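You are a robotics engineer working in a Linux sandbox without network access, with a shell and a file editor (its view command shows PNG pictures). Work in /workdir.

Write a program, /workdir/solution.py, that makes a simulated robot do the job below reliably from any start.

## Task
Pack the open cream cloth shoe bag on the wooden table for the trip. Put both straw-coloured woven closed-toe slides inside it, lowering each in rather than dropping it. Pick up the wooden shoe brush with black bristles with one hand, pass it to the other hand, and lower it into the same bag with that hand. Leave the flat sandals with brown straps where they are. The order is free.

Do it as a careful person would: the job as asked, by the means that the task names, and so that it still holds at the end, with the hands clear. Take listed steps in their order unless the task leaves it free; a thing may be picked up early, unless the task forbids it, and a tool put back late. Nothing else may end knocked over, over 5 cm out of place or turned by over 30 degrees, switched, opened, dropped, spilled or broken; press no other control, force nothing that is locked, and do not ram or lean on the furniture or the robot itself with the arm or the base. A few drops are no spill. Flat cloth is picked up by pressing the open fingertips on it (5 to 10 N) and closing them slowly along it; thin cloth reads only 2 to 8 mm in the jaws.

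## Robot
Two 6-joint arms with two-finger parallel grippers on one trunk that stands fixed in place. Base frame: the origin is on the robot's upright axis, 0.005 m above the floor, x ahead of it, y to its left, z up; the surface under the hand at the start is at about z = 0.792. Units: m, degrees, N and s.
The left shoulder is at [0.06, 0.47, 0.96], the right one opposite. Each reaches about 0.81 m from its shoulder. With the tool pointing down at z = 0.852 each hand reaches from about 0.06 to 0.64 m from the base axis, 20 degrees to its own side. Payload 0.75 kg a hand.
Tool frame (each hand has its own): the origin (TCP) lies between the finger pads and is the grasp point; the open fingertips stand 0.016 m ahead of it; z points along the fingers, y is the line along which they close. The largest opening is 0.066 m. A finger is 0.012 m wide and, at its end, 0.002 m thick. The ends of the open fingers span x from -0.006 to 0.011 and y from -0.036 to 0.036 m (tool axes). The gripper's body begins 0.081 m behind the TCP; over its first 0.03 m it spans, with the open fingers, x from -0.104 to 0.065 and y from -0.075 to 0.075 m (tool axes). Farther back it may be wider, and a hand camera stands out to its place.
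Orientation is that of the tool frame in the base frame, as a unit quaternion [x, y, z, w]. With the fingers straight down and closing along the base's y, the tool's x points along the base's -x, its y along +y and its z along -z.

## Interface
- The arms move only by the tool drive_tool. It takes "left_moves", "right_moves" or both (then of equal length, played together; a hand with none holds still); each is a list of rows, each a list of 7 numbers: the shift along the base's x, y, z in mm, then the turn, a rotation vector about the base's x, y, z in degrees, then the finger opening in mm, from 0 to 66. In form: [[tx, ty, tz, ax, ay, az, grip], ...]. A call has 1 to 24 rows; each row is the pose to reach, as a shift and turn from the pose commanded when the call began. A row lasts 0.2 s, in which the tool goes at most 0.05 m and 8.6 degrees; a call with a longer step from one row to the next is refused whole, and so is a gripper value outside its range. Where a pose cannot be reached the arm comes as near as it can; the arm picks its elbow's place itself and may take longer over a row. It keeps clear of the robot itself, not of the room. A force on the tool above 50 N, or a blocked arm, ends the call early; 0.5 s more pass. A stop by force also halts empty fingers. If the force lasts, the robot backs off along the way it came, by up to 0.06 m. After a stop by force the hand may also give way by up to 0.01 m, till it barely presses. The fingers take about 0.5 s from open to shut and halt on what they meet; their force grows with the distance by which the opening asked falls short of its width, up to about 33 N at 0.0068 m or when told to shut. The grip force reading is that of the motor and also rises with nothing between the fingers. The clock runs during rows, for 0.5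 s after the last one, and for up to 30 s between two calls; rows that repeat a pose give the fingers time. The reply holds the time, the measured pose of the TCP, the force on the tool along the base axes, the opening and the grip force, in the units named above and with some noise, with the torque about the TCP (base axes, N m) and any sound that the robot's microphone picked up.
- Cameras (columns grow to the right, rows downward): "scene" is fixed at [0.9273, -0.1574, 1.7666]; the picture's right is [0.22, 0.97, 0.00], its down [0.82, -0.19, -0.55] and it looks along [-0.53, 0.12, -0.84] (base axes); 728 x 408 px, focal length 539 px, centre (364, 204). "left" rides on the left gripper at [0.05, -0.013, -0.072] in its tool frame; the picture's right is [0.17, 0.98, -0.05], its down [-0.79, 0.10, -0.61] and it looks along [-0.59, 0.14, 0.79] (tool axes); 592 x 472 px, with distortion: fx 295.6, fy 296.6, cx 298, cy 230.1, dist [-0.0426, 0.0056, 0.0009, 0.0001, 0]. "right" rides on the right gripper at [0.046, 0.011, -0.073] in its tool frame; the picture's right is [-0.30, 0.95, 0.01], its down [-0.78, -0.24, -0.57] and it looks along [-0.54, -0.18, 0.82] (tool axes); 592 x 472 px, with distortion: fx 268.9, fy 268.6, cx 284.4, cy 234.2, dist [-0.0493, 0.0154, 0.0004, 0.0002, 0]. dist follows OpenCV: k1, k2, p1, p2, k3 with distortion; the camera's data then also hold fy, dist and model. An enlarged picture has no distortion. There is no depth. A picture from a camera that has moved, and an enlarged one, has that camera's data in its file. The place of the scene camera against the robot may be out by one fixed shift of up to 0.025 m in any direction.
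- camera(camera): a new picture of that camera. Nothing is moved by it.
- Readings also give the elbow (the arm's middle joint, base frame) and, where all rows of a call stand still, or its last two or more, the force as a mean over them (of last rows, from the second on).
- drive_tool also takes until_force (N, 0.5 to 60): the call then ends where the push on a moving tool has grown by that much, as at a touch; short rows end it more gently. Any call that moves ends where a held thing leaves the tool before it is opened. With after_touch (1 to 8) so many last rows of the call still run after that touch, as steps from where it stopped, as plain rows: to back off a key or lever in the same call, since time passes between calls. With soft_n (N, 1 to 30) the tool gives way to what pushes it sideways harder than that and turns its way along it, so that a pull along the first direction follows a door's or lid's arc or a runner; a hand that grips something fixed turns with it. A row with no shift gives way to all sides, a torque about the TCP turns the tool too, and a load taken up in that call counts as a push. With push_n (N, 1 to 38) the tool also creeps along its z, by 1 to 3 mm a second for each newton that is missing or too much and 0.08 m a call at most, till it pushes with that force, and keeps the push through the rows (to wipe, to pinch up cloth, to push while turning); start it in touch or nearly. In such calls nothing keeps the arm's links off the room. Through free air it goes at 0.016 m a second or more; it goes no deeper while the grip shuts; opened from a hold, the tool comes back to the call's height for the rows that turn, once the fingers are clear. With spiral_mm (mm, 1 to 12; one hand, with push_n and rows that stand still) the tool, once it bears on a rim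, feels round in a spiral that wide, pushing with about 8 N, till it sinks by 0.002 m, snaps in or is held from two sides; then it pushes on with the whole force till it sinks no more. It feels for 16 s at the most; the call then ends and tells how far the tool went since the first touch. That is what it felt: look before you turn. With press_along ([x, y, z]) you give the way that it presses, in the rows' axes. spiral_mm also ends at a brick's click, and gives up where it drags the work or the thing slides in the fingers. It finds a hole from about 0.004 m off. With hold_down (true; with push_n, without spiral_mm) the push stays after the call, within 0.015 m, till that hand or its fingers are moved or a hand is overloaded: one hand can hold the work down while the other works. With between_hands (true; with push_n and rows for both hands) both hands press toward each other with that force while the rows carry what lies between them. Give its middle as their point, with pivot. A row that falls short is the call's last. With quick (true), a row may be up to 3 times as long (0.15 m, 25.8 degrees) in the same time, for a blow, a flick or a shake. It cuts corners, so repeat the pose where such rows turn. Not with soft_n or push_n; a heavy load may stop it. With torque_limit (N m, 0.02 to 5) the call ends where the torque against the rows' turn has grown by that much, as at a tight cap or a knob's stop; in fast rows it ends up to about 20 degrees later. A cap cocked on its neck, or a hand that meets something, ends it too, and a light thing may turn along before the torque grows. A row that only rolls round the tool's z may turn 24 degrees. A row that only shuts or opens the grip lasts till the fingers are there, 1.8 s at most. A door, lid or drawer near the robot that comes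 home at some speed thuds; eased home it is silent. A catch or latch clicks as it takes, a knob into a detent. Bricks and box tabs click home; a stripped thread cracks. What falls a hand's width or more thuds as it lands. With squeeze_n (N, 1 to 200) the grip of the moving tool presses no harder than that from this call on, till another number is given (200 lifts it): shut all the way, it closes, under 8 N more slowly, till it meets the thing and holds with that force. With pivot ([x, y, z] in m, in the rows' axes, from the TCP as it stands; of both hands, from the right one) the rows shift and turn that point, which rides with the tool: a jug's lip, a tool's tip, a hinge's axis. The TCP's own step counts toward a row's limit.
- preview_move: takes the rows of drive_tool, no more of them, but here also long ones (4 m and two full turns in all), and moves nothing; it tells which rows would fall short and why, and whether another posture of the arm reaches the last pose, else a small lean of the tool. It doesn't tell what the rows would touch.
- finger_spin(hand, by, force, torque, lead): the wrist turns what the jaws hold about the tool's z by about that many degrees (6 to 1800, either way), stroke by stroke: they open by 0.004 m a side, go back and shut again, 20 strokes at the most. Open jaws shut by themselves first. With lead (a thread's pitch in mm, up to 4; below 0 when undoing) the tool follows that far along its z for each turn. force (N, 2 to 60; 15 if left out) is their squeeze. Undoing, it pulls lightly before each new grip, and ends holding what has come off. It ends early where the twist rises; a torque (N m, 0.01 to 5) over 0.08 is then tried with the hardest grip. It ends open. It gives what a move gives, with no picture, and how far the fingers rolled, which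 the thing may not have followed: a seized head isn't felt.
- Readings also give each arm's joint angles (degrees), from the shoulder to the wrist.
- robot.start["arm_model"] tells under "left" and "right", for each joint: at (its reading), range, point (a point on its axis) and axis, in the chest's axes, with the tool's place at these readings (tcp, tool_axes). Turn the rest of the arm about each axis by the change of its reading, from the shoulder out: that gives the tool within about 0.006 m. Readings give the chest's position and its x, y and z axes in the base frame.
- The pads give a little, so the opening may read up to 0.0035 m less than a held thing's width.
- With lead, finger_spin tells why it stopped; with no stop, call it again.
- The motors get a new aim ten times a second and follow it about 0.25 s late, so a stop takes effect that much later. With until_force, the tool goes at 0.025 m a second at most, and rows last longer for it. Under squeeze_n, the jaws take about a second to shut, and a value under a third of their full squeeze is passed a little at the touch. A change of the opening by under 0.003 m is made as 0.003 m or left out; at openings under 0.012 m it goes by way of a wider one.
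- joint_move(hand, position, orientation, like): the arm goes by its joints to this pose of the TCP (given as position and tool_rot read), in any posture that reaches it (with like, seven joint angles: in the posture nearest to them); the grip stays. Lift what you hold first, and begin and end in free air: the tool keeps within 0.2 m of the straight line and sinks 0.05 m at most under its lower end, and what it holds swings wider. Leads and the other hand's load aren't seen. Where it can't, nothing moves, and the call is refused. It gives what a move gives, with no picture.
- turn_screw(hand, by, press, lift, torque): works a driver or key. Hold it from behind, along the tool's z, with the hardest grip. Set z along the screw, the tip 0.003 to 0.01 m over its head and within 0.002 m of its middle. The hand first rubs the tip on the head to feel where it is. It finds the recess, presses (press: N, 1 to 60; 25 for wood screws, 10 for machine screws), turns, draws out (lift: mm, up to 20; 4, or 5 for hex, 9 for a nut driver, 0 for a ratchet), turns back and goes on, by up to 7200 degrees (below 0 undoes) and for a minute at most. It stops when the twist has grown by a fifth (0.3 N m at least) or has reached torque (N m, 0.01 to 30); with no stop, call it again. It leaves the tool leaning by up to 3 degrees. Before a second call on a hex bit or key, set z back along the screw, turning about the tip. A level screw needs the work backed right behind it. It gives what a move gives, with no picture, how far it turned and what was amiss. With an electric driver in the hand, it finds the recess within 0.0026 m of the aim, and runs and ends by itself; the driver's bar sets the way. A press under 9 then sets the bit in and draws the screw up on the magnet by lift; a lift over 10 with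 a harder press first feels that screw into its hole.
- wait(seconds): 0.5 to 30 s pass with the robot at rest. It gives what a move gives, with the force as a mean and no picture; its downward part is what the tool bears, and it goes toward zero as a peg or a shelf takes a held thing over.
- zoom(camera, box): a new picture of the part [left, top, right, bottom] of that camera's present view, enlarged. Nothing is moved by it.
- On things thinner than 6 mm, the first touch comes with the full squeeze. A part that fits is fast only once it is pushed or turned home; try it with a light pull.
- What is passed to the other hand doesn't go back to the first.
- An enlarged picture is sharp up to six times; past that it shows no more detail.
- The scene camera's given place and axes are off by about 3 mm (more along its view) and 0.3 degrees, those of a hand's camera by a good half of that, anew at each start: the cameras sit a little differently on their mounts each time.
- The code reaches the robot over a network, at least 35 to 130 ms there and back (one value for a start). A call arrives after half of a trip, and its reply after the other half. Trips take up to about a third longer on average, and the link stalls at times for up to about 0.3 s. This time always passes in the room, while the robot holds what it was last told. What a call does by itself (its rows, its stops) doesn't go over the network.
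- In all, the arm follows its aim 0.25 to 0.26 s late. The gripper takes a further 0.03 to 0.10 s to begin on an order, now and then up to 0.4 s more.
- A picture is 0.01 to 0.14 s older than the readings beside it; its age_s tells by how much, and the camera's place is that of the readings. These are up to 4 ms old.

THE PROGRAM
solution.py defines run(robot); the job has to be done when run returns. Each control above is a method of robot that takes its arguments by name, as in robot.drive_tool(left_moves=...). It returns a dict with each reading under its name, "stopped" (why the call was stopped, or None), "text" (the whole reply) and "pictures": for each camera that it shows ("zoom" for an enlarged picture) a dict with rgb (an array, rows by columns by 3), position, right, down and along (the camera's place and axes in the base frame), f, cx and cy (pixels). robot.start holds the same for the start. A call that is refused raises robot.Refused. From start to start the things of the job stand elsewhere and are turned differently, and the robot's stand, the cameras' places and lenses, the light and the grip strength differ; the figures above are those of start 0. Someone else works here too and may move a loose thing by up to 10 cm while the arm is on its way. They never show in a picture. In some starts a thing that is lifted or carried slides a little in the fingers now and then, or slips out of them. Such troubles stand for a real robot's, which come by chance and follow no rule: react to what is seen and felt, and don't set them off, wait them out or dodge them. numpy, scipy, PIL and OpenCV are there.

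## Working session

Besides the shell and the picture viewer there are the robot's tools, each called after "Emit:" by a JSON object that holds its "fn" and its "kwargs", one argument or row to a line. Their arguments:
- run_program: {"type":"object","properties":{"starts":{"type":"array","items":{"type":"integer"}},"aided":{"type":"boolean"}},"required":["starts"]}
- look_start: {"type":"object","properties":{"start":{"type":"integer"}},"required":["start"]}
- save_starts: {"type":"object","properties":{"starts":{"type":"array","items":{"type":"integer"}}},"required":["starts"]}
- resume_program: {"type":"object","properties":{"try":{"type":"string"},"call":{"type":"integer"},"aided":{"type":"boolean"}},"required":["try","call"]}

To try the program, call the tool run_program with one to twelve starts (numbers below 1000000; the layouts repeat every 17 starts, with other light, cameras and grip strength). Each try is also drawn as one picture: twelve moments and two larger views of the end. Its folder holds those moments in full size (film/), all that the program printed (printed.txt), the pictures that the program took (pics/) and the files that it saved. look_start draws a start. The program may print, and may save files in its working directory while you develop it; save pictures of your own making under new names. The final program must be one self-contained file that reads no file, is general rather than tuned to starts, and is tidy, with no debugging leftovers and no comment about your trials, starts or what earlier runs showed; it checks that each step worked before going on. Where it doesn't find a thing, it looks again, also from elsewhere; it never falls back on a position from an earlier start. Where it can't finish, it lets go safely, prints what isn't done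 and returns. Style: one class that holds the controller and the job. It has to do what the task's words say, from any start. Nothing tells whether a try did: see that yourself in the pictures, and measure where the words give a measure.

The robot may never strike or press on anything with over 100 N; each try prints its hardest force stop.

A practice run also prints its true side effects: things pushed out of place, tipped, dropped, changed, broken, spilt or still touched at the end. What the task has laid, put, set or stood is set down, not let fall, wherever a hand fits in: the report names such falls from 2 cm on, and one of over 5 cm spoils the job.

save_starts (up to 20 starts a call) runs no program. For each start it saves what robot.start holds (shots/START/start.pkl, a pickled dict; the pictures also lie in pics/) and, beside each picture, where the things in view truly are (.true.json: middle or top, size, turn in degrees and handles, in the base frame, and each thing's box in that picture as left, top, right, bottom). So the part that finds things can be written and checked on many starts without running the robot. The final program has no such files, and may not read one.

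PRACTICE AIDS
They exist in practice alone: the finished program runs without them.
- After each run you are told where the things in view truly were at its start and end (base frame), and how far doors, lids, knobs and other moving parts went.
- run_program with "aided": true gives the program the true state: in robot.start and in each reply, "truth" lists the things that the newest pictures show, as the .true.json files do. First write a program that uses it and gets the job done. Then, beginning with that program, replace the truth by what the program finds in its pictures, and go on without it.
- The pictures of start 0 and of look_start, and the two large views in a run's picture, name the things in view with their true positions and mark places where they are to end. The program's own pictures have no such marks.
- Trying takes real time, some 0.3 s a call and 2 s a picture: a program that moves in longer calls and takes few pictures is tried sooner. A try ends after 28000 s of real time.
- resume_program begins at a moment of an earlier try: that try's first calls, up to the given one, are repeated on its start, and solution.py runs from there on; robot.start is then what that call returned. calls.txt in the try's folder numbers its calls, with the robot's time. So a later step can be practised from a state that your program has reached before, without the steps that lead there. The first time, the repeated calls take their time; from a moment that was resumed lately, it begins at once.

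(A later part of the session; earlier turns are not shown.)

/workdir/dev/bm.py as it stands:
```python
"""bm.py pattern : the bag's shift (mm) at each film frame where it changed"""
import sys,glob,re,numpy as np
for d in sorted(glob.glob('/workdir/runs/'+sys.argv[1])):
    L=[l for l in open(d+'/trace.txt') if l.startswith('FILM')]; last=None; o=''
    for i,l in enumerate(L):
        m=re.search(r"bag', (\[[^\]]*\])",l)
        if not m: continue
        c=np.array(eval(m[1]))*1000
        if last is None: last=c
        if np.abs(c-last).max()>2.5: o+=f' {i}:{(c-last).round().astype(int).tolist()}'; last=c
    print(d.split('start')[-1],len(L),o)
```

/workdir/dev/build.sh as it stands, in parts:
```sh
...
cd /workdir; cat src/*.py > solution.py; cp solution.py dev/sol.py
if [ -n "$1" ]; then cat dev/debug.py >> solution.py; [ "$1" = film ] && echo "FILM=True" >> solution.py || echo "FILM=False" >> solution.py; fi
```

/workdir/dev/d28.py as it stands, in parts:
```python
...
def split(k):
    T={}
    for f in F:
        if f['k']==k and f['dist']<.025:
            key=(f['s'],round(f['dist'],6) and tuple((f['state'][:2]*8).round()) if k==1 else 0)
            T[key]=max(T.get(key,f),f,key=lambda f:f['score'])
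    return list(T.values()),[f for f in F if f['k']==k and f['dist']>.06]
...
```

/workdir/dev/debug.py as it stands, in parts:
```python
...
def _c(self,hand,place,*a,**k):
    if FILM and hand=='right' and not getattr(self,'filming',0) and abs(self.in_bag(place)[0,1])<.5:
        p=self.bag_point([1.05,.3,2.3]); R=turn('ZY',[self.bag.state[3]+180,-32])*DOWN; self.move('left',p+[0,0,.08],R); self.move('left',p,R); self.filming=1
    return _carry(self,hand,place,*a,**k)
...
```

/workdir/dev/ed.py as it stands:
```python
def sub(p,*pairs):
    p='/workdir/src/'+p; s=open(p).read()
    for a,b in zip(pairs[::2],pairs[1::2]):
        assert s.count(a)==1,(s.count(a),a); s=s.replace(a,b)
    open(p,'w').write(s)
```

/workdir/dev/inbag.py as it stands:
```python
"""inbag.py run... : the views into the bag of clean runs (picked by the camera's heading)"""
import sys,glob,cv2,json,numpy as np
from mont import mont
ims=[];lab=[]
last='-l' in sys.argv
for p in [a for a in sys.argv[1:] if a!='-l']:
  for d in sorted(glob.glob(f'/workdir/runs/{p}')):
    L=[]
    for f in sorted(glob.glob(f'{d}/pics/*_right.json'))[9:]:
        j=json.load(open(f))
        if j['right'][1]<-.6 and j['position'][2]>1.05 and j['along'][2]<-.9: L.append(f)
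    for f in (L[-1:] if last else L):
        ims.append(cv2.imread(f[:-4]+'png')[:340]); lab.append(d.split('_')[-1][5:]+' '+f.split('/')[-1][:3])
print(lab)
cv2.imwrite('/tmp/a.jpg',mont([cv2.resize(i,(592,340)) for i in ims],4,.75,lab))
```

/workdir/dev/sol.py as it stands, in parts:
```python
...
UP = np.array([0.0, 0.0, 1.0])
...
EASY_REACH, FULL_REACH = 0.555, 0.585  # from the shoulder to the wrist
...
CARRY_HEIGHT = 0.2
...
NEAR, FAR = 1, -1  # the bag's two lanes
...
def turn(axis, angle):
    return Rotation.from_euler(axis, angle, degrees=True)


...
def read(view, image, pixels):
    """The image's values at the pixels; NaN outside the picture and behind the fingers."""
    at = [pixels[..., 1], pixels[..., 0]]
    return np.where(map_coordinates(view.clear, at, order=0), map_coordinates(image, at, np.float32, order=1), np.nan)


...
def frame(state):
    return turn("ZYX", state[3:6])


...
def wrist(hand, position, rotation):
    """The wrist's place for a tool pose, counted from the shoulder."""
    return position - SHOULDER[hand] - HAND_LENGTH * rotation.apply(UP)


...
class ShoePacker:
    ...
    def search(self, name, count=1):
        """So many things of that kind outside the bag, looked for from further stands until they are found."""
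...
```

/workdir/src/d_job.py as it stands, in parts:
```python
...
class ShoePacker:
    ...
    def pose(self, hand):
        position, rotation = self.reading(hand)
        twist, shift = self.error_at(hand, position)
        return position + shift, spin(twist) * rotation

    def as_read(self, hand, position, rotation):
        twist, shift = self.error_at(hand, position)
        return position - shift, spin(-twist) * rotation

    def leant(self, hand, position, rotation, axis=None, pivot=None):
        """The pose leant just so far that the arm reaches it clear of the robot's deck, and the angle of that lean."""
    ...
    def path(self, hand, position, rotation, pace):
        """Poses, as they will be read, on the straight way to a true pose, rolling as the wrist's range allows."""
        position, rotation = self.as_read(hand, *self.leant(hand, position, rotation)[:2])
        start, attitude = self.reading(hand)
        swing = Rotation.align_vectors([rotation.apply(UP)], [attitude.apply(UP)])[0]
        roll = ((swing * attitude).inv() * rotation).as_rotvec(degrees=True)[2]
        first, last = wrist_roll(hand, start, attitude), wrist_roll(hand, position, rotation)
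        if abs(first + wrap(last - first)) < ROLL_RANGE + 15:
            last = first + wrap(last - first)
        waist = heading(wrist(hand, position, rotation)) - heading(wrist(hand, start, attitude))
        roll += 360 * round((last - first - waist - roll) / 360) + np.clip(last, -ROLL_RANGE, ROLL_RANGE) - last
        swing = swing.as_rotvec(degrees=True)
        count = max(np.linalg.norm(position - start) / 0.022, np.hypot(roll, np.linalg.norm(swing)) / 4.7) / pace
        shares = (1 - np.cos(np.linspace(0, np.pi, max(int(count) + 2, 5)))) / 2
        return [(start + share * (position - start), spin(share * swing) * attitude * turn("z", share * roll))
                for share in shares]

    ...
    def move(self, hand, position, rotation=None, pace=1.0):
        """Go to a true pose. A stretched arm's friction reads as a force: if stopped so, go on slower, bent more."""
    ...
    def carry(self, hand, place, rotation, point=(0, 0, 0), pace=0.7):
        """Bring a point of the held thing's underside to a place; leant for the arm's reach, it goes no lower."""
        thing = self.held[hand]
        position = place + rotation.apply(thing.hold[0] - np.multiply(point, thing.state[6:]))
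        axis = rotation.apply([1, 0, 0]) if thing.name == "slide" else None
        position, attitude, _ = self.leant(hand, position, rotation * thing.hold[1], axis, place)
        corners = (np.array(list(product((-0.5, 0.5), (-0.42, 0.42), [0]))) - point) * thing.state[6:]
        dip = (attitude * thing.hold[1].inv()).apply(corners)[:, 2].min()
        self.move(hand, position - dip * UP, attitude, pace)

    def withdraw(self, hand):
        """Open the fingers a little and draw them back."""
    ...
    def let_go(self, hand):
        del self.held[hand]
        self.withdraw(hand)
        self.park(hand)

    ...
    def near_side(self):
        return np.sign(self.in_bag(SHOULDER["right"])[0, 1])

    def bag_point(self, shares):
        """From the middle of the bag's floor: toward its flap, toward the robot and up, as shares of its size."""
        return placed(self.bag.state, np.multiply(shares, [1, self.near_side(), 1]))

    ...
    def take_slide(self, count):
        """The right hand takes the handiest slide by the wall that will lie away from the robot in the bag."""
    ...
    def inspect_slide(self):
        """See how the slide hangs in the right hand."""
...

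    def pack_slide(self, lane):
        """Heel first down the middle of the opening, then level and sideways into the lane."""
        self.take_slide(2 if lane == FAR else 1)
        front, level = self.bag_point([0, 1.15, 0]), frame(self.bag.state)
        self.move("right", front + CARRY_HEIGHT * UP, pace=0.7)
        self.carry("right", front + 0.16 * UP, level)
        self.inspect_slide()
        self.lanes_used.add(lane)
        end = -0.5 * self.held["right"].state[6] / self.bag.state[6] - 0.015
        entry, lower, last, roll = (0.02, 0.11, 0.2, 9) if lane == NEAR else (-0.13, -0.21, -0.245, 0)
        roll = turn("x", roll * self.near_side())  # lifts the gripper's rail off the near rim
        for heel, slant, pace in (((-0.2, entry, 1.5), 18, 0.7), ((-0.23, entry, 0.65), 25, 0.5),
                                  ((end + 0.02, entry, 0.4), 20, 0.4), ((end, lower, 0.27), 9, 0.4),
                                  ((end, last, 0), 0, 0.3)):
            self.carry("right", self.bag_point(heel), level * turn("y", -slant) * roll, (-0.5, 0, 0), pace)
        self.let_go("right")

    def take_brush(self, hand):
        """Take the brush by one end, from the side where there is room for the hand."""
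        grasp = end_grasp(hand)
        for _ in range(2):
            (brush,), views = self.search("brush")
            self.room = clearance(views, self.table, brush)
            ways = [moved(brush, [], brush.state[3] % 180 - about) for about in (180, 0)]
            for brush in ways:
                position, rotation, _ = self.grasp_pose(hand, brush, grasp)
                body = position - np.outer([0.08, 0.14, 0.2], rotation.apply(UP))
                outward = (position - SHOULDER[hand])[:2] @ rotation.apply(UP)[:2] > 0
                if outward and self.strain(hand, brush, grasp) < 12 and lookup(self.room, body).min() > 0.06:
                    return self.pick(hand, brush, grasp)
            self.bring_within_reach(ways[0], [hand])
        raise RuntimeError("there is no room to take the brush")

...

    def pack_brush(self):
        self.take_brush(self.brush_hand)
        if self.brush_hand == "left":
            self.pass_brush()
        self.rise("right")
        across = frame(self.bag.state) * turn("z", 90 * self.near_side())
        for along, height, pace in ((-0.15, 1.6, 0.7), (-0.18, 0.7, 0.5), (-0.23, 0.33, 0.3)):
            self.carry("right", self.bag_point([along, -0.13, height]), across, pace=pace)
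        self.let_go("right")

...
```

```bash
cd /workdir/dev && python bm.py '033_*'; python tr.py 033_start142 84 135 m | cut -c1-135 | head -70
```

```text
140 23  4:[-5, 1, 0] 5:[-4, 1, -1] 12:[5, -1, -1]
141 23 
142 15 
143 23  5:[-3, 1, 0] 12:[0, 3, 0] 14:[3, 0, -1] 19:[1, 3, 0]
144 23  2:[0, -3, 0] 12:[-4, 0, 1]
145 23  5:[-3, -1, 0]
146 23  12:[3, -1, 0]
147 23 
211 23  4:[-3, 0, 0] 12:[4, 1, 0]

#84 l t 187.2 [0.5165 -0.0973 1.1145] F [-9.2 6.1 -0.3] gap 0.066 q [45 55 0 14 32 51 -58]   SHORT 
#85 l t 188.0 [0.5192 -0.0969 1.1128] F [-6.8 3.4 1.6] gap 0.066 q [44 55 0 14 32 51 -58]   SHORT 
carry right [ 0.674 -0.531  0.965] . . 0.7 
#86 r t 192.1 [0.7029 -0.4342 1.0445] F [-29.0 2.5 -10.2] gap 0.0057 q [-5 40 0 42 28 66 -88] 
#87 cam l right [0.676 -0.411 1.04]86/24 
FILM 87 [('shoe bag' [0.659 -0.367 0.85] None)] -> slide[0.686 -0.398 1.012 87 -18 -16] s0.89 
carry right [ 0.673 -0.54   0.879] . . 0.5 
#88 r t 194.4 [0.7028 -0.4546 0.9681] F [-27.9 6.0 -5.3] gap 0.0057 q [-9 47 0 44 37 67 -93] 
#89 cam l right [0.676 -0.431 0.971]83/26 
FILM 89 [('shoe bag' [0.659 -0.367 0.85] None)] -> slide[0.682 -0.415 0.944 84 -25 -8] s0.89 
carry right [ 0.668 -0.609  0.854] . . 0.4 
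#90 r t 196.6 [0.6996 -0.5115 0.9371] F [-28.4 7.3 -4.4] gap 0.0057 q [-13 50 0 43 35 69 -99] 
#91 cam l right [0.672 -0.489 0.938]85/23 
FILM 91 [('shoe bag' [0.659 -0.368 0.85] None)] -> slide[0.678 -0.474 0.91 86 -21 -8] s0.89 
carry right [ 0.684 -0.617  0.841] . . 0.4 
#92 r t 198.6 [0.7136 -0.5033 0.9049] F [-28.1 3.3 -1.8] gap 0.0057 q [-9 52 0 42 23 63 -98] 
#93 cam l right [0.685 -0.481 0.899]86/13 
FILM 93 [('shoe bag' [0.659 -0.367 0.85] None)] -> slide[0.692 -0.474 0.869 87 -9 -9] s0.89 
carry right [ 0.691 -0.617  0.814] . . 0.3 
#94 r t 200.7 [0.7226 -0.4995 0.8604] F [6.0 -1.8 5.9] gap 0.0057 q [-6 55 0 44 13 55 -94] 
#95 cam l right [0.694 -0.478 0.851]85/9 
FILM 95 [('shoe bag' [0.661 -0.367 0.85] None)] -> slide[0.702 -0.476 0.819 85 -0 -10] s0.89 
let_go right 
#96 r t 202.5 [0.7223 -0.5003 0.8596] F [-18.4 1.1 -2.4] gap 0.0255 q [-6 55 0 45 13 55 -94] 
#97 cam l right [0.7 -0.479 0.845]85/0 
FILM 97 [('shoe bag' [0.659 -0.367 0.85] None)] 
#98 r t 205.1 [0.695 -0.5127 0.9339] F [6.4 -0.6 -6.5] gap 0.0255 q [-7 44 0 50 13 62 -94] 
FILM 99 [('shoe bag' [0.66 -0.367 0.85] None)] 
#100 r t 207.1 [0.7014 -0.5146 1.0196] F [3.9 0.6 -6.4] gap 0.0255 q [-8 43 0 38 12 70 -92] 
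FILM 101 [('shoe bag' [0.66 -0.367 0.85] None)] 
#102 l t 208.9 [0.5244 -0.1038 1.1304] F [-4.5 7.0 -9.2] gap 0.066 q [44 60 0 6 39 48 -65] STOP row 6 (left hand): the force on the too
0]] | stops so far: 1 the hardest at 50 N | stopped in row 6 (left hand): the force on the tool passed its limit at 50 N (the readings 
#103 l t 210.3 [0.5233 -0.1013 1.1371] F [2.1 -2.2 -0.5] gap 0.066 q [44 60 0 4 38 49 -64] STOP row 5 (left hand): the force on the too
0]] | stops so far: 2 the hardest at 50 N | stopped in row 5 (left hand): the force on the tool passed its limit at 50 N (the readings 
#104 l t 215.0 [0.5237 -0.101 1.1366] F [-0.2 -0.4 -0.6] gap 0.066 q [44 60 0 5 38 49 -58] STOP row 21 (left hand): the force on the to
]] | stops so far: 3 the hardest at 50 N | stopped in row 21 (left hand): the force on the tool passed its limit at 50 N (the readings 
#105 l t 216.6 [0.5232 -0.1007 1.1345] F [-2.7 4.0 -3.6] gap 0.066 q [44 60 0 5 37 50 -58] STOP row 6 (left hand): the force on the too
0]] | stops so far: 4 the hardest at 50 N | stopped in row 6 (left hand): the force on the tool passed its limit at 50 N (the readings 
#106 l t 219.8 [0.5215 -0.0987 1.1408] F [-6.2 7.6 -6.0] gap 0.066 q [44 59 0 5 37 50 -55] STOP row 13 (left hand): the force on the to
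]] | stops so far: 5 the hardest at 50 N | stopped in row 13 (left hand): the force on the tool passed its limit at 50 N (the readings 
clear_hands 
#107 l t 220.7 [0.5217 -0.0965 1.1383] F [19.7 -22.5 12.2] gap 0.066 q [44 59 0 4 36 51 -54]   SHORT 
#108 l t 221.5 [0.5219 -0.0957 1.1372] F [28.1 -31.8 19.1] gap 0.066 q [44 60 0 4 36 52 -53]   SHORT 
#109 r t 226.8 [0.2251 -0.238 1.1351] F [-4.8 -9.9 -9.4] gap 0.0657 q [57 -10 0 87 -3 106 42] 
#110 r t 227.8 [0.2182 -0.2337 1.1351] F [-5.4 -9.3 -10.8] gap 0.0657 q [58 -10 0 87 -3 107 45] 
#111 r t 230.2 [0.257 -0.4218 1.1464] F [9.7 3.3 8.2] gap 0.0657 q [15 -27 0 99 -1 108 4] 
slide_packed -1 
#112 r t 235.5 [0.4574 -0.4744 1.1275] F [-13.1 0.9 -7.6] gap 0.0657 q [3 -7 0 88 -7 76 -130] 
#113 r t 238.3 [0.5158 -0.4908 1.1219] F [-13.5 1.2 -7.5] gap 0.0657 q [1 -1 0 85 -9 66 -166] 
#115 r t 243.8 [0.3158 -0.4355 1.1428] F [9.6 0.4 3.6] gap 0.0657 q [12 -21 0 95 -5 100 -37] 
#116 r t 246.5 [0.2585 -0.4201 1.1486] F [10.4 1.6 6.9] gap 0.0657 q [16 -26 0 98 -2 109 3] 
colour_in_bag . . . . 0.9 50 -> 0.18269813 
colour_in_bag . . . . 0.3 70 -> 0.4490469 
clear_hands 
#118 l t 247.6 [0.5219 -0.0947 1.1357] F [20.7 -23.8 13.1] gap 0.066 q [44 59 0 4 36 52 -53]   SHORT 
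#119 l t 248.7 [0.5227 -0.0937 1.1328] F [4.2 -5.5 2.9] gap 0.066 q [43 59 0 4 35 53 -52] STOP row 2 (left hand): the force on the tool
0]] | stops so far: 6 the hardest at 50 N | stopped in row 2 (left hand): the force on the tool passed its limit at 50 N (the readings 
#120 l t 250.5 [0.5232 -0.0909 1.128] F [20.2 -22.6 11.0] gap 0.066 q [43 59 0 4 34 54 -51]   SHORT 
#121 l t 251.6 [0.5237 -0.0884 1.1243] F [1.6 -0.6 1.2] gap 0.066 q [43 59 0 5 34 55 -50] STOP row 2 (left hand): the force on the tool
0]] | stops so far: 7 the hardest at 50 N | stopped in row 2 (left hand): the force on the tool passed its limit at 50 N (the readings 
#122 l t 253.2 [0.5238 -0.0859 1.1206] F [2.0 -0.5 0.3] gap 0.066 q [43 59 0 5 33 56 -49] STOP row 6 (left hand): the force on the tool
0]] | stops so far: 8 the hardest at 50 N | stopped in row 6 (left hand): the force on the tool passed its limit at 50 N (the readings 
#123 l t 254.9 [0.523 -0.0837 1.1163] F [8.0 -8.6 6.9] gap 0.066 q [43 59 0 4 33 58 -47] STOP row 6 (left hand): the force on the tool 
0]] | stops so far: 9 the hardest at 50 N | stopped in row 6 (left hand): the force on the tool passed its limit at 50 N (the readings 
#124 l t 256.6 [0.5235 -0.0797 1.1114] F [14.4 -13.3 9.8] gap 0.066 q [43 59 0 4 32 59 -46] STOP row 6 (left hand): the force on the to
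]] | stops so far: 10 the hardest at 50 N | stopped in row 6 (left hand): the force on the tool passed its limit at 50 N (the readings 
clear_hands 
#125 l t 258.0 [0.5229 -0.0775 1.1077] F [17.7 -17.0 11.5] gap 0.066 q [42 59 0 4 32 60 -45] STOP row 3 (left hand): the force on the t
]] | stops so far: 11 the hardest at 50 N | stopped in row 3 (left hand): the force on the tool passed its limit at 50 N (the readings 
```

```bash
cd /workdir/dev && python - <<'E'
from ed import sub
sub('d_job.py','''        position, rotation = self.as_read(hand, *self.leant(hand, position, rotation)[:2])
''','''        position, rotation, _ = self.leant(hand, position, rotation)
        arm = wrist(hand, position, rotation)
        position, rotation = self.as_read(hand, position - arm * max(1 - FULL_REACH / np.linalg.norm(arm), 0), rotation)
''','''"""Poses, as they will be read, on the straight way to a true pose, rolling as the wrist's range allows."""''',
'''"""Poses, as they will be read, on the straight way to a true pose, within the arm's reach and roll range."""''')
E
python inbag.py '033_*' '032_start21[135]' -l; cp /tmp/a.jpg /tmp/b.jpg; python fp.py 033_start140:2,3,4,5,11,12,-4,-2 033_start143:2,3,4,5,11,12,-4,-2
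```

```text
['140 417', '141 274', '142 299', '143 300', '144 279', '145 361', '146 332', '147 332', '211 321', '211 345', '213 415', '215 330']
```

View /tmp/b.jpg

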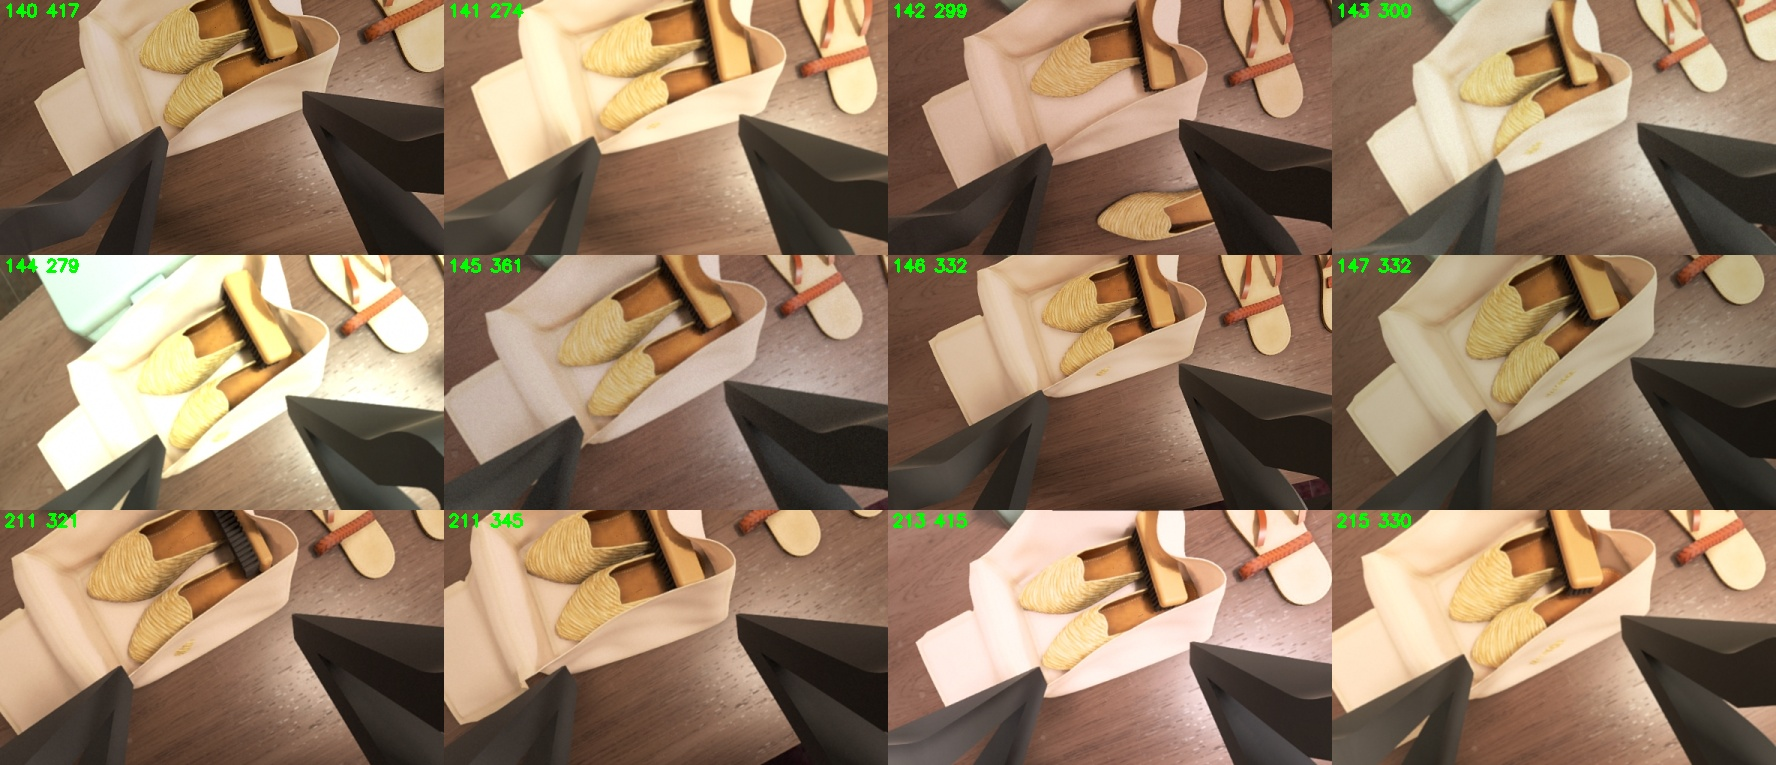

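View /tmp/a.jpg

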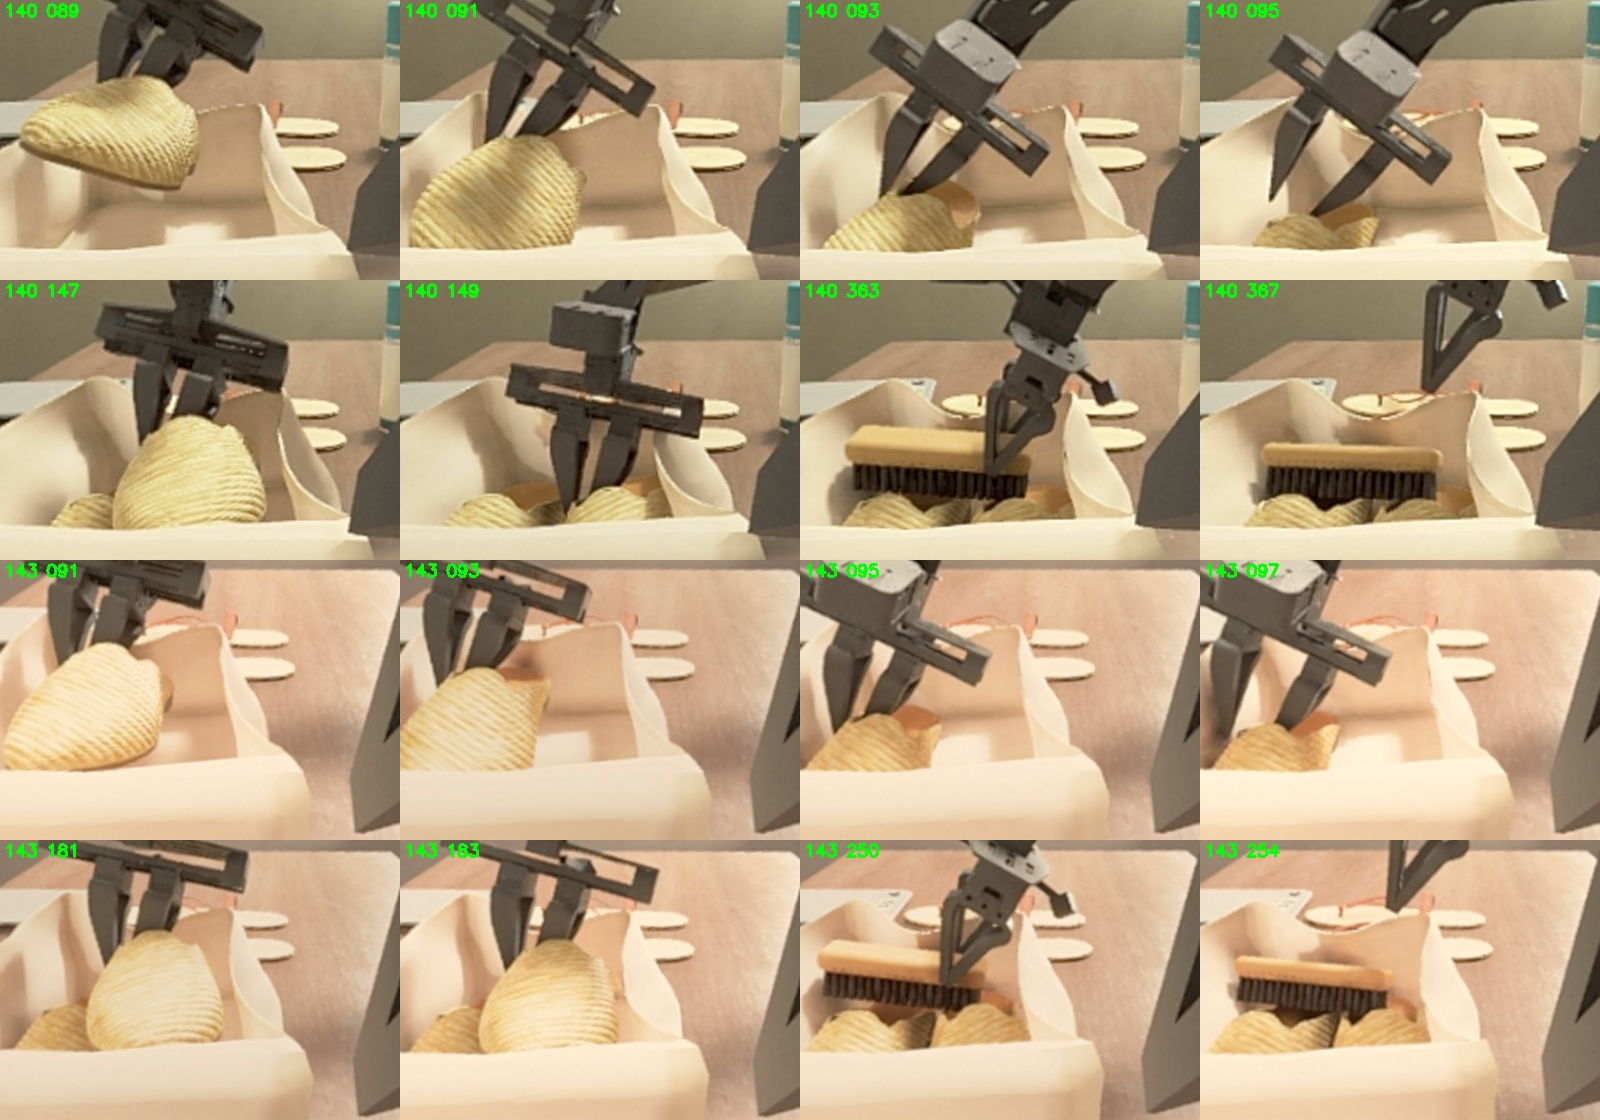

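```bash
cd /workdir/dev && python tr.py 033_start143 166 192 e | cut -c1-150 | grep -v FILM; grep -- '-> bag' ../runs/033_start143/trace.txt ../runs/033_start211/trace.txt; ls ../runs/033_start143/f*.jpg | xargs -n1 basename | tr '\n' ' '
```

```text
err [-1.  3. -7.] tilt 15 
err [-1. -2.  6.] tilt 15 
carry right [ 0.357 -0.116  0.877] . 
err [0. 0. 2.] tilt 15 [ 0. -0. -0.] -> slide[0.357 -0.115 0.878 91 -0 -0] s1.00 
inspect_slide 
err [-11.  -6. -12.] tilt 39 [ 1.  2. -2.] 
#170 cam l right [0.356 -0.121 0.915]91/4 
follow -> slide[0.353 -0.118 0.887 92 1 10] s0.81 
err [ 5.  3. -1.] tilt 32 [-0. -1.  1.] 
err [-6. -2.  0.] tilt 32 [ 0.  1. -1.] 
carry right [ 0.572 -0.168  0.851] . . 0.7 
#175 cam l right [0.571 -0.062 0.911]91/19 
err [ 0.  3. -6.] tilt 34 [-0. -1.  1.] -> slide[0.571 -0.05 0.885 92 -18 4] s0.81 
carry right [ 0.573 -0.176  0.775] . . 0.5 
#177 cam l right [0.571 -0.082 0.857]89/27 
err [-2. -1.  1.] tilt 39 [ 1.  0. -0.] -> slide[0.569 -0.066 0.833 90 -26 9] s0.81 
carry right [ 0.573 -0.233  0.753] . . 0.4 
#179 cam l right [0.572 -0.132 0.817]89/22 
err [-1. -1. -8.] tilt 34 [ 0.  1. -0.] -> slide[0.57 -0.119 0.792 90 -20 10] s0.81 
carry right [ 0.556 -0.238  0.741] . . 0.4 
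#181 cam l left w[0.624 -0.115 0.751]88/0 right [0.559 -0.125 0.801]91/11 
err [3. 2. 8.] tilt 25 [ 1. -1.  1.] -> slide[0.557 -0.117 0.774 92 -10 8] s0.81 
carry right [ 0.539 -0.239  0.717] . . 0.3 
#183 cam l left w[0.625 -0.11 0.751]88/0 right [0.557 -0.117 0.797]88/12 
err [18.  3. 46.] tilt 21 [ 2. -4. -0.] -> slide[0.557 -0.113 0.767 90 -2 5] s0.81 
let_go right 
#185 cam l left w[0.628 -0.108 0.751]88/0 right [0.545 -0.123 0.751]101/0 
#187 cam l left w[0.63 -0.108 0.751]87/0 right [0.542 -0.125 0.751]98/0 
err [-11.  -7. -29.] tilt 15 
err [5. 3. 2.] tilt 15 
err [ 6. -0. -0.] tilt 32 
err [-1.  7. 23.] tilt 2 [ 2.  0. -0.] 
err [ 0.  2. 22.] tilt 4 [-4. -0.  1.] 
../runs/033_start143/trace.txt:  -> bag[0.576, -0.113, 0.717, 90.908, 0.0, 0.0, 0.276, 0.191, 0.09] s0.69
../runs/033_start211/trace.txt:  -> bag[0.577, -0.112, 0.721, 91.101, 0.0, 0.0, 0.275, 0.191, 0.09] s0.65
f087.jpg f089.jpg f091.jpg f093.jpg f095.jpg f097.jpg f099.jpg f101.jpg f175.jpg f177.jpg f179.jpg f181.jpg f183.jpg f185.jpg f187.jpg f189.jpg f244.jpg f246.jpg f248.jpg f250.jpg f252.jpg f254.jpg f256.jpg 
```

```bash
cd /workdir/dev && grep -E '#(178|180|182|184|186) ' ../runs/033_start143/trace.txt | cut -c1-200; sed -n 178,187p ../runs/033_start143/calls.txt | tr '\n' ';'; echo; python - <<'E'
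import glob,re,numpy as np
# end errors of the last carry before a release, and of all moves
for d in sorted(glob.glob('/workdir/runs/02[4-8]_*')+glob.glob('/workdir/runs/03[1-3]_*')):
    try: L=open(d+'/trace.txt').read().split('\n')
    except: continue
    o=[]
    for i,l in enumerate(L):
        if l.startswith('let_go'):
            for m in L[i-1:i-4:-1]:
                if m.strip().startswith('err'):
                    e=np.array(re.search(r'\[([^\]]*)\]',m)[1].split(),float)
                    if np.linalg.norm(e)>11: o.append(e.astype(int).tolist())
                    break
    if o: print(d[-12:],o)
E
```

```text
   #178 r t 362.2 [0.6036, -0.1438, 0.8098] F [19.0, 10.4, -9.6] gap 0.0059 q [24, 53, 0, 60, 32, 47, -75]   
   #180 r t 364.0 [0.5906, -0.1367, 0.7981] F [-6.6, -6.0, 2.8] gap 0.0059 q [28, 53, 0, 59, 17, 48, -64]   
   #182 r t 366.2 [0.5888, -0.1297, 0.7967] F [0.8, -4.1, 24.4] gap 0.0062 q [32, 54, 0, 57, 4, 48, -54]   
   #184 r t 367.6 [0.5787, -0.1271, 0.7765] F [3.4, -0.2, 13.3] gap 0.0268 q [33, 55, 0, 58, 3, 48, -53]   
   #186 r t 370.4 [0.5541, -0.1481, 0.8339] F [17.1, 11.6, -6.0] gap 0.0263 q [32, 45, 0, 65, 4, 55, -53]   
178 362.2 s drive_tool;179 362.2 s camera;180 364.0 s drive_tool;181 364.0 s camera;182 366.2 s drive_tool;183 366.2 s camera;184 367.6 s drive_tool;185 367.6 s camera;186 370.4 s drive_tool;187 370.4 s camera;
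026_start122 [[5, -1, 10]]
s/026_start3 [[4, 0, 11]]
028_start109 [[2, 5, 10]]
028_start133 [[2, 2, 19]]
032_start203 [[0, -3, 13]]
033_start140 [[5, -2, 11]]
033_start143 [[18, 3, 46], [8, 1, 18]]
033_start145 [[1, 0, 11]]
```

```bash
cd /workdir/dev && python - <<'E'
from ed import sub
s=open('/workdir/src/d_job.py').read()
old=s[s.index("    def pack_slide(self, lane):"):s.index("    def take_brush(self, hand):")]
sub('d_job.py',old,'''    def lower_slide(self, lane):
        """Heel first through the opening, then level into the lane; further out if the slide is held up on the way."""
        end = -0.5 * self.held["right"].state[6] / self.bag.state[6] - 0.015
        entry, across = (0.03, 0.2) if lane == NEAR else (-0.13, -0.25)
        roll = 9 * self.near_side() if lane == NEAR else 0  # lifts the gripper's rail off the near rim

        def heel_to(shares, slant, pace=0.4):
            rotation = frame(self.bag.state) * turn("YX", [-slant, roll])
            return self.carry("right", self.bag_point(shares), rotation, (-0.5, 0, 0), pace)

        heel_to((-0.2, entry, 1.5), 18, 0.7)
        heel_to((-0.23, entry, 0.65), 25)
        heel_to((end + 0.02, entry, 0.4), 20)
        for spread in (0, 0.05, 0.1):
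            heel_to((end, across + lane * (1.2 * spread - 0.02), 0.3), 8)
            miss = heel_to((end, across + lane * spread, 0), 0, 0.3)
            if miss[2] < 0.02:
                return
            self.move("right", self.pose("right")[0] + 1.3 * miss, pace=0.4)
        heel_to((end + 0.02, entry, 0.4), 20)
        heel_to((-0.23, entry, 0.65), 25)
        raise RuntimeError("the slide does not get down to the bag's floor")

    def pack_slide(self, lane):
        self.take_slide(2 if lane == FAR else 1)
        front = self.bag_point([0, 1.15, 0])
        self.move("right", front + CARRY_HEIGHT * UP, pace=0.7)
        self.carry("right", front + 0.16 * UP, frame(self.bag.state))
        self.inspect_slide()
        self.lanes_used.add(lane)
        self.lower_slide(lane)
        self.let_go("right")

''','''        """Bring a point of the held thing's underside to a place; leant for the arm's reach, it goes no lower."""''',
'''        """Bring a point of the held thing's underside to a place, with no corner lower. Returns the hand's miss."""''',
'''        self.move(hand, position - dip * UP, attitude, pace)
''','''        self.move(hand, position - dip * UP, attitude, pace)
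        return self.pose(hand)[0] - position + dip * UP
''',
'''    def pack_brush(self):
''','''    def pack_brush(self):
        """The brush is laid across the slides, tilted like their walls, which slope down to the heels."""
''',
'''        across = frame(self.bag.state) * turn("z", 90 * self.near_side())
        for along, height, pace in ((-0.15, 1.6, 0.7), (-0.18, 0.7, 0.5), (-0.23, 0.33, 0.3)):
            self.carry("right", self.bag_point([along, -0.13, height]), across, pace=pace)
''','''        for along, height, slant, pace in ((-0.15, 1.6, 0, 0.7), (-0.17, 0.7, 6, 0.5), (-0.22, 0.3, 13, 0.3)):
            rotation = frame(self.bag.state) * turn("YZ", [-slant, 90 * self.near_side()])
            self.carry("right", self.bag_point([along, -0.12, height]), rotation, pace=pace)
''')
s=open('debug.py').read()
s=s.replace("p=self.bag_point([1.05,.3,2.3]); R=","p=self.bag_point([1.05,.3,2.3]); p[1]=max(p[1],0.02); R=")
open('debug.py','w').write(s)
E
cat > le.py <<'E'
"""le.py pattern : end errors of the last carry before each release"""
import glob,re,sys,numpy as np
for d in sorted(glob.glob('/workdir/runs/'+sys.argv[1])):
    L=open(d+'/trace.txt').read().split('\n'); o=[]
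    for i,l in enumerate(L):
        if l.startswith('let_go right'):
            for m in L[i-1:i-4:-1]:
                if m.strip().startswith('err'): o.append(np.array(re.search(r'\[([^\]]*)\]',m)[1].split(),float).astype(int).tolist()); break
    print(d[-3:],o)
E
sh build.sh film
```

```text
(no output)
```

Emit:
{"fn": "run_program", "kwargs": {
  "starts": [143,142,211,148,149,150,151,152,153],
  "aided": true
}}

```text
start 143: the program ran to its end; ended at 717 s after 352 calls; force stops 0; side effects: none; picture: runs/034_start143/film.png
truly, at the start (base frame, m): left woven slide middle [0.33, -0.062, 0.75], turned 173.0 degrees; shoe bag middle [0.578, -0.029, 0.752]; right woven slide middle [0.229, 0.146, 0.75], turned 94.0 degrees; shoe brush middle [0.454, 0.355, 0.738], turned -63.0 degrees; lid middle [0.619, 0.426, 0.857], turned 109.0 degrees; travel bottle cap middle [0.548, 0.549, 0.817], turned -166.0 degrees; deodorant can middle [0.619, 0.426, 0.793], turned 109.0 degrees; travel bottle middle [0.548, 0.549, 0.769], turned -166.0 degrees; left sandal plait middle [0.527, -0.351, 0.732], its own corners [[0.523, -0.407, 0.73], [0.539, -0.406, 0.73], [0.535, -0.351, 0.73], [0.519, -0.352, 0.73]], 77% lying open
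truly, at the end (base frame, m): left woven slide middle [0.628, -0.115, 0.751], turned 87.0 degrees; shoe bag middle [0.577, -0.029, 0.75]; right woven slide middle [0.54, -0.118, 0.751], turned 91.0 degrees; shoe brush middle [0.606, -0.199, 0.761], turned 178.0 degrees; travel bottle cap middle [0.548, 0.549, 0.817], turned -166.0 degrees; lid middle [0.619, 0.426, 0.857], turned 109.0 degrees; left sandal plait middle [0.527, -0.351, 0.732], its own corners [[0.523, -0.407, 0.73], [0.539, -0.406, 0.73], [0.535, -0.351, 0.73], [0.519, -0.352, 0.73]], 77% lying open; right sandal plait middle [0.529, -0.532, 0.732], its own corners [[0.54, -0.476, 0.73], [0.524, -0.475, 0.73], [0.521, -0.53, 0.73], [0.537, -0.531, 0.73]], 75% lying open; travel bottle middle [0.548, 0.549, 0.769], turned -166.0 degrees
truly, parts that move: wash case lid turns from 0 (shut) to 110 (open) degrees: -0 at the start, -0 to -0 on the way, -0 at the end
While packing the first slide: the slide is no longer where it was
While packing the first slide: the slide is not in the right hand
While packing the second slide: the slide has turned in the fingers

start 142: the program ran to its end; ended at 542 s after 263 calls; force stops 0; side effects: none; picture: runs/034_start142/film.png
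truly, at the start (base frame, m): left woven slide middle [0.388, -0.498, 0.844], turned 82.0 degrees; shoe bag middle [0.659, -0.367, 0.85]; right woven slide middle [0.319, -0.122, 0.844], turned 81.0 degrees; shoe brush middle [0.533, 0.053, 0.834], turned 166.0 degrees; travel bottle cap middle [0.389, -0.752, 0.922], turned -11.0 degrees
truly, at the end (base frame, m): left woven slide middle [0.609, -0.48, 0.849], turned 90.0 degrees; shoe bag middle [0.66, -0.376, 0.846]; right woven slide middle [0.695, -0.486, 0.845], turned 83.0 degrees; shoe brush middle [0.667, -0.569, 0.862], turned -2.0 degrees; travel bottle cap middle [0.389, -0.752, 0.922], turned -11.0 degrees
truly, parts that move: wash case lid turns from 0 (shut) to 110 (open) degrees: -0 at the start, -0 to -0 on the way, -0 at the end
While packing the first slide: the slide is no longer where it was

start 211: the program ran to its end; ended at 611 s after 287 calls; force stops 0; side effects: none; picture: runs/034_start211/film.png
truly, at the start (base frame, m): left woven slide middle [0.33, -0.062, 0.75], turned 173.0 degrees; shoe bag middle [0.578, -0.029, 0.752]; right woven slide middle [0.229, 0.146, 0.75], turned 94.0 degrees; shoe brush middle [0.454, 0.355, 0.738], turned -63.0 degrees; lid middle [0.619, 0.426, 0.857], turned 109.0 degrees; travel bottle cap middle [0.548, 0.549, 0.817], turned -166.0 degrees; deodorant can middle [0.619, 0.426, 0.793], turned 109.0 degrees
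truly, at the end (base frame, m): left woven slide middle [0.626, -0.117, 0.751], turned 85.0 degrees; shoe bag middle [0.573, -0.028, 0.75]; right woven slide middle [0.537, -0.121, 0.751], turned 90.0 degrees; shoe brush middle [0.599, -0.202, 0.761], turned 175.0 degrees; travel bottle cap middle [0.548, 0.549, 0.817], turned -166.0 degrees; lid middle [0.619, 0.426, 0.857], turned 109.0 degrees; left sandal plait middle [0.527, -0.351, 0.732], its own corners [[0.523, -0.407, 0.73], [0.539, -0.406, 0.73], [0.535, -0.351, 0.73], [0.519, -0.352, 0.73]], 77% lying open; right sandal plait middle [0.529, -0.532, 0.732], its own corners [[0.54, -0.476, 0.73], [0.524, -0.475, 0.73], [0.521, -0.53, 0.73], [0.537, -0.531, 0.73]], 75% lying open; travel bottle middle [0.548, 0.549, 0.769], turned -166.0 degrees
truly, parts that move: wash case lid turns from 0 (shut) to 110 (open) degrees: -0 at the start, -0 to -0 on the way, -0 at the end
While packing the first slide: the slide is no longer where it was

start 148: the program ran to its end; ended at 541 s after 263 calls; force stops 0; side effects: none; picture: runs/034_start148/film.png
truly, at the start (base frame, m): left woven slide middle [0.378, -0.248, 0.832], turned 84.0 degrees; shoe bag middle [0.637, -0.119, 0.834]; right woven slide middle [0.337, 0.09, 0.832], turned 140.0 degrees; shoe brush middle [0.549, 0.322, 0.821], turned 89.0 degrees
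truly, at the end (base frame, m): left woven slide middle [0.688, -0.22, 0.832], turned 89.0 degrees; shoe bag middle [0.629, -0.124, 0.832]; right woven slide middle [0.589, -0.22, 0.832], turned 94.0 degrees; shoe brush middle [0.664, -0.314, 0.845], turned -4.0 degrees
truly, parts that move: wash case lid turns from 0 (shut) to 110 (open) degrees: -0 at the start, -0 to -0 on the way, -0 at the end

start 149: the program ran to its end; ended at 588 s after 273 calls; force stops 0; side effects: none; picture: runs/034_start149/film.png
truly, at the start (base frame, m): left woven slide middle [0.286, -0.295, 0.734], turned -94.0 degrees; shoe bag middle [0.532, -0.128, 0.738]; right woven slide middle [0.263, -0.006, 0.734], turned -95.0 degrees; shoe brush middle [0.417, 0.255, 0.726], turned 3.0 degrees; left sandal plait middle [0.462, -0.437, 0.718], its own corners [[0.454, -0.491, 0.717], [0.47, -0.491, 0.717], [0.47, -0.438, 0.717], [0.454, -0.438, 0.717]], 77% lying open; shampoo bottle flip lid middle [0.521, 0.439, 0.892], turned to -0.0 degrees (shut 0.0, open 150.0); left sandal outer strap middle [0.525, -0.455, 0.719], its own corners [[0.563, -0.476, 0.727], [0.566, -0.468, 0.727], [0.486, -0.433, 0.716], [0.483, -0.441, 0.716]], 100% lying open; left braided sandal middle [0.501, -0.466, 0.718], turned 0.0 degrees; left sandal inner strap middle [0.523, -0.486, 0.729], its own corners [[0.565, -0.487, 0.727], [0.564, -0.479, 0.727], [0.484, -0.485, 0.716], [0.485, -0.493, 0.716]], 100% lying open; lid middle [0.622, 0.353, 0.79], turned -163.0 degrees
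truly, at the end (base frame, m): left woven slide middle [0.57, -0.218, 0.734], turned 87.0 degrees; shoe bag middle [0.532, -0.131, 0.738]; right woven slide middle [0.489, -0.213, 0.734], turned 87.0 degrees; shoe brush middle [0.545, -0.292, 0.747], turned 171.0 degrees; shampoo bottle flip lid middle [0.521, 0.439, 0.892], turned to -0.0 degrees (shut 0.0, open 150.0); shampoo bottle middle [0.522, 0.439, 0.797], turned -170.0 degrees; left sandal plait middle [0.462, -0.437, 0.718], its own corners [[0.454, -0.491, 0.717], [0.47, -0.491, 0.717], [0.47, -0.438, 0.717], [0.454, -0.438, 0.717]], 77% lying open; left sandal inner strap middle [0.523, -0.486, 0.729], its own corners [[0.565, -0.487, 0.727], [0.564, -0.479, 0.727], [0.484, -0.485, 0.716], [0.485, -0.493, 0.716]], 100% lying open; left braided sandal middle [0.501, -0.466, 0.718], turned 0.0 degrees; left sandal outer strap middle [0.525, -0.455, 0.719], its own corners [[0.563, -0.476, 0.727], [0.566, -0.468, 0.727], [0.486, -0.433, 0.716], [0.483, -0.441, 0.716]], 100% lying open; right sandal plait middle [0.453, -0.612, 0.718], its own corners [[0.467, -0.559, 0.717], [0.451, -0.557, 0.717], [0.445, -0.61, 0.717], [0.461, -0.612, 0.717]], 75% lying open; right sandal inner strap middle [0.519, -0.57, 0.729], its own corners [[0.559, -0.582, 0.727], [0.561, -0.574, 0.727], [0.482, -0.559, 0.716], [0.48, -0.567, 0.716]], 100% lying open; right sandal outer strap middle [0.515, -0.602, 0.729], its own corners [[0.56, -0.594, 0.727], [0.557, -0.585, 0.727], [0.474, -0.61, 0.716], [0.476, -0.618, 0.716]], 100% lying open; right braided sandal middle [0.495, -0.587, 0.718], turned -7.0 degrees
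truly, parts that move: shampoo bottle flip lid turns from 0 (shut) to 150 (open) degrees: -0 at the start, -0 to -0 on the way, -0 at the end; wash case lid turns from 0 (shut) to 110 (open) degrees: -0 at the start, -0 to -0 on the way, -0 at the end
While packing the first slide: the slide has turned in the fingers

start 150: the program ran to its end; ended at 621 s after 294 calls; force stops 0; side effects: none; picture: runs/034_start150/film.png
truly, at the start (base frame, m): left woven slide middle [0.373, -0.353, 0.83], turned 99.0 degrees; shoe bag middle [0.676, -0.125, 0.835]; right woven slide middle [0.297, 0.167, 0.83], turned -79.0 degrees; shoe brush middle [0.643, 0.212, 0.821], turned 3.0 degrees
truly, at the end (base frame, m): left woven slide middle [0.737, -0.22, 0.83], turned 90.0 degrees; shoe bag middle [0.678, -0.126, 0.834]; right woven slide middle [0.637, -0.229, 0.83], turned 94.0 degrees; shoe brush middle [0.711, -0.317, 0.842], turned 179.0 degrees
truly, parts that move: wash case lid turns from 0 (shut) to 110 (open) degrees: -0 at the start, -0 to -0 on the way, -0 at the end
While packing the brush: the brush is not in the left hand

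start 151: the program ran to its end; ended at 523 s after 242 calls; force stops 0; side effects: none; picture: runs/034_start151/film.png
truly, at the start (base frame, m): left woven slide middle [0.297, -0.325, 0.82], turned -94.0 degrees; shoe bag middle [0.677, -0.18, 0.822]; right woven slide middle [0.403, -0.014, 0.82], turned -127.0 degrees; shoe brush middle [0.596, 0.25, 0.807], turned 146.0 degrees
truly, at the end (base frame, m): left woven slide middle [0.714, -0.283, 0.821], turned 83.0 degrees; shoe bag middle [0.678, -0.183, 0.822]; right woven slide middle [0.621, -0.271, 0.821], turned 83.0 degrees; shoe brush middle [0.673, -0.368, 0.83], turned -11.0 degrees
truly, parts that move: wash case lid turns from 0 (shut) to 110 (open) degrees: -0 at the start, -0 to -0 on the way, -0 at the end

start 152: the program ran to its end; ended at 640 s after 314 calls; force stops 0; side effects: none; picture: runs/034_start152/film.png
truly, at the start (base frame, m): left woven slide middle [0.453, -0.184, 0.833], turned 93.0 degrees; shoe bag middle [0.709, -0.13, 0.836]; right woven slide middle [0.333, -0.043, 0.833], turned 84.0 degrees; shoe brush middle [0.592, 0.24, 0.822], turned 67.0 degrees
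truly, at the end (base frame, m): left woven slide middle [0.676, -0.229, 0.834], turned 94.0 degrees; shoe bag middle [0.707, -0.129, 0.836]; right woven slide middle [0.771, -0.22, 0.834], turned 90.0 degrees; shoe brush middle [0.751, -0.311, 0.846], turned 3.0 degrees; trinket box lid middle [0.573, 0.454, 0.883], turned 4.0 degrees; trinket box middle [0.573, 0.454, 0.834], turned 4.0 degrees
truly, parts that move: wash case lid turns from 0 (shut) to 110 (open) degrees: -0 at the start, -0 to -0 on the way, -0 at the end
While packing the brush: the brush is not in the right hand

start 153: the program ran to its end; ended at 545 s after 255 calls; force stops 0; side effects: none; picture: runs/034_start153/film.png
truly, at the start (base frame, m): left woven slide middle [0.367, -0.363, 0.822], turned -48.0 degrees; shoe bag middle [0.671, -0.094, 0.827]; right woven slide middle [0.407, 0.032, 0.822], turned 152.0 degrees; shoe brush middle [0.558, 0.291, 0.813], turned 75.0 degrees
truly, at the end (base frame, m): left woven slide middle [0.714, -0.193, 0.822], turned 88.0 degrees; shoe bag middle [0.663, -0.096, 0.823]; right woven slide middle [0.614, -0.189, 0.822], turned 88.0 degrees; shoe brush middle [0.68, -0.281, 0.835], turned -6.0 degrees
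truly, parts that move: wash case lid turns from 0 (shut) to 110 (open) degrees: -0 at the start, -0 to -0 on the way, -0 at the end
While packing the first slide: the slide is no longer where it was
```

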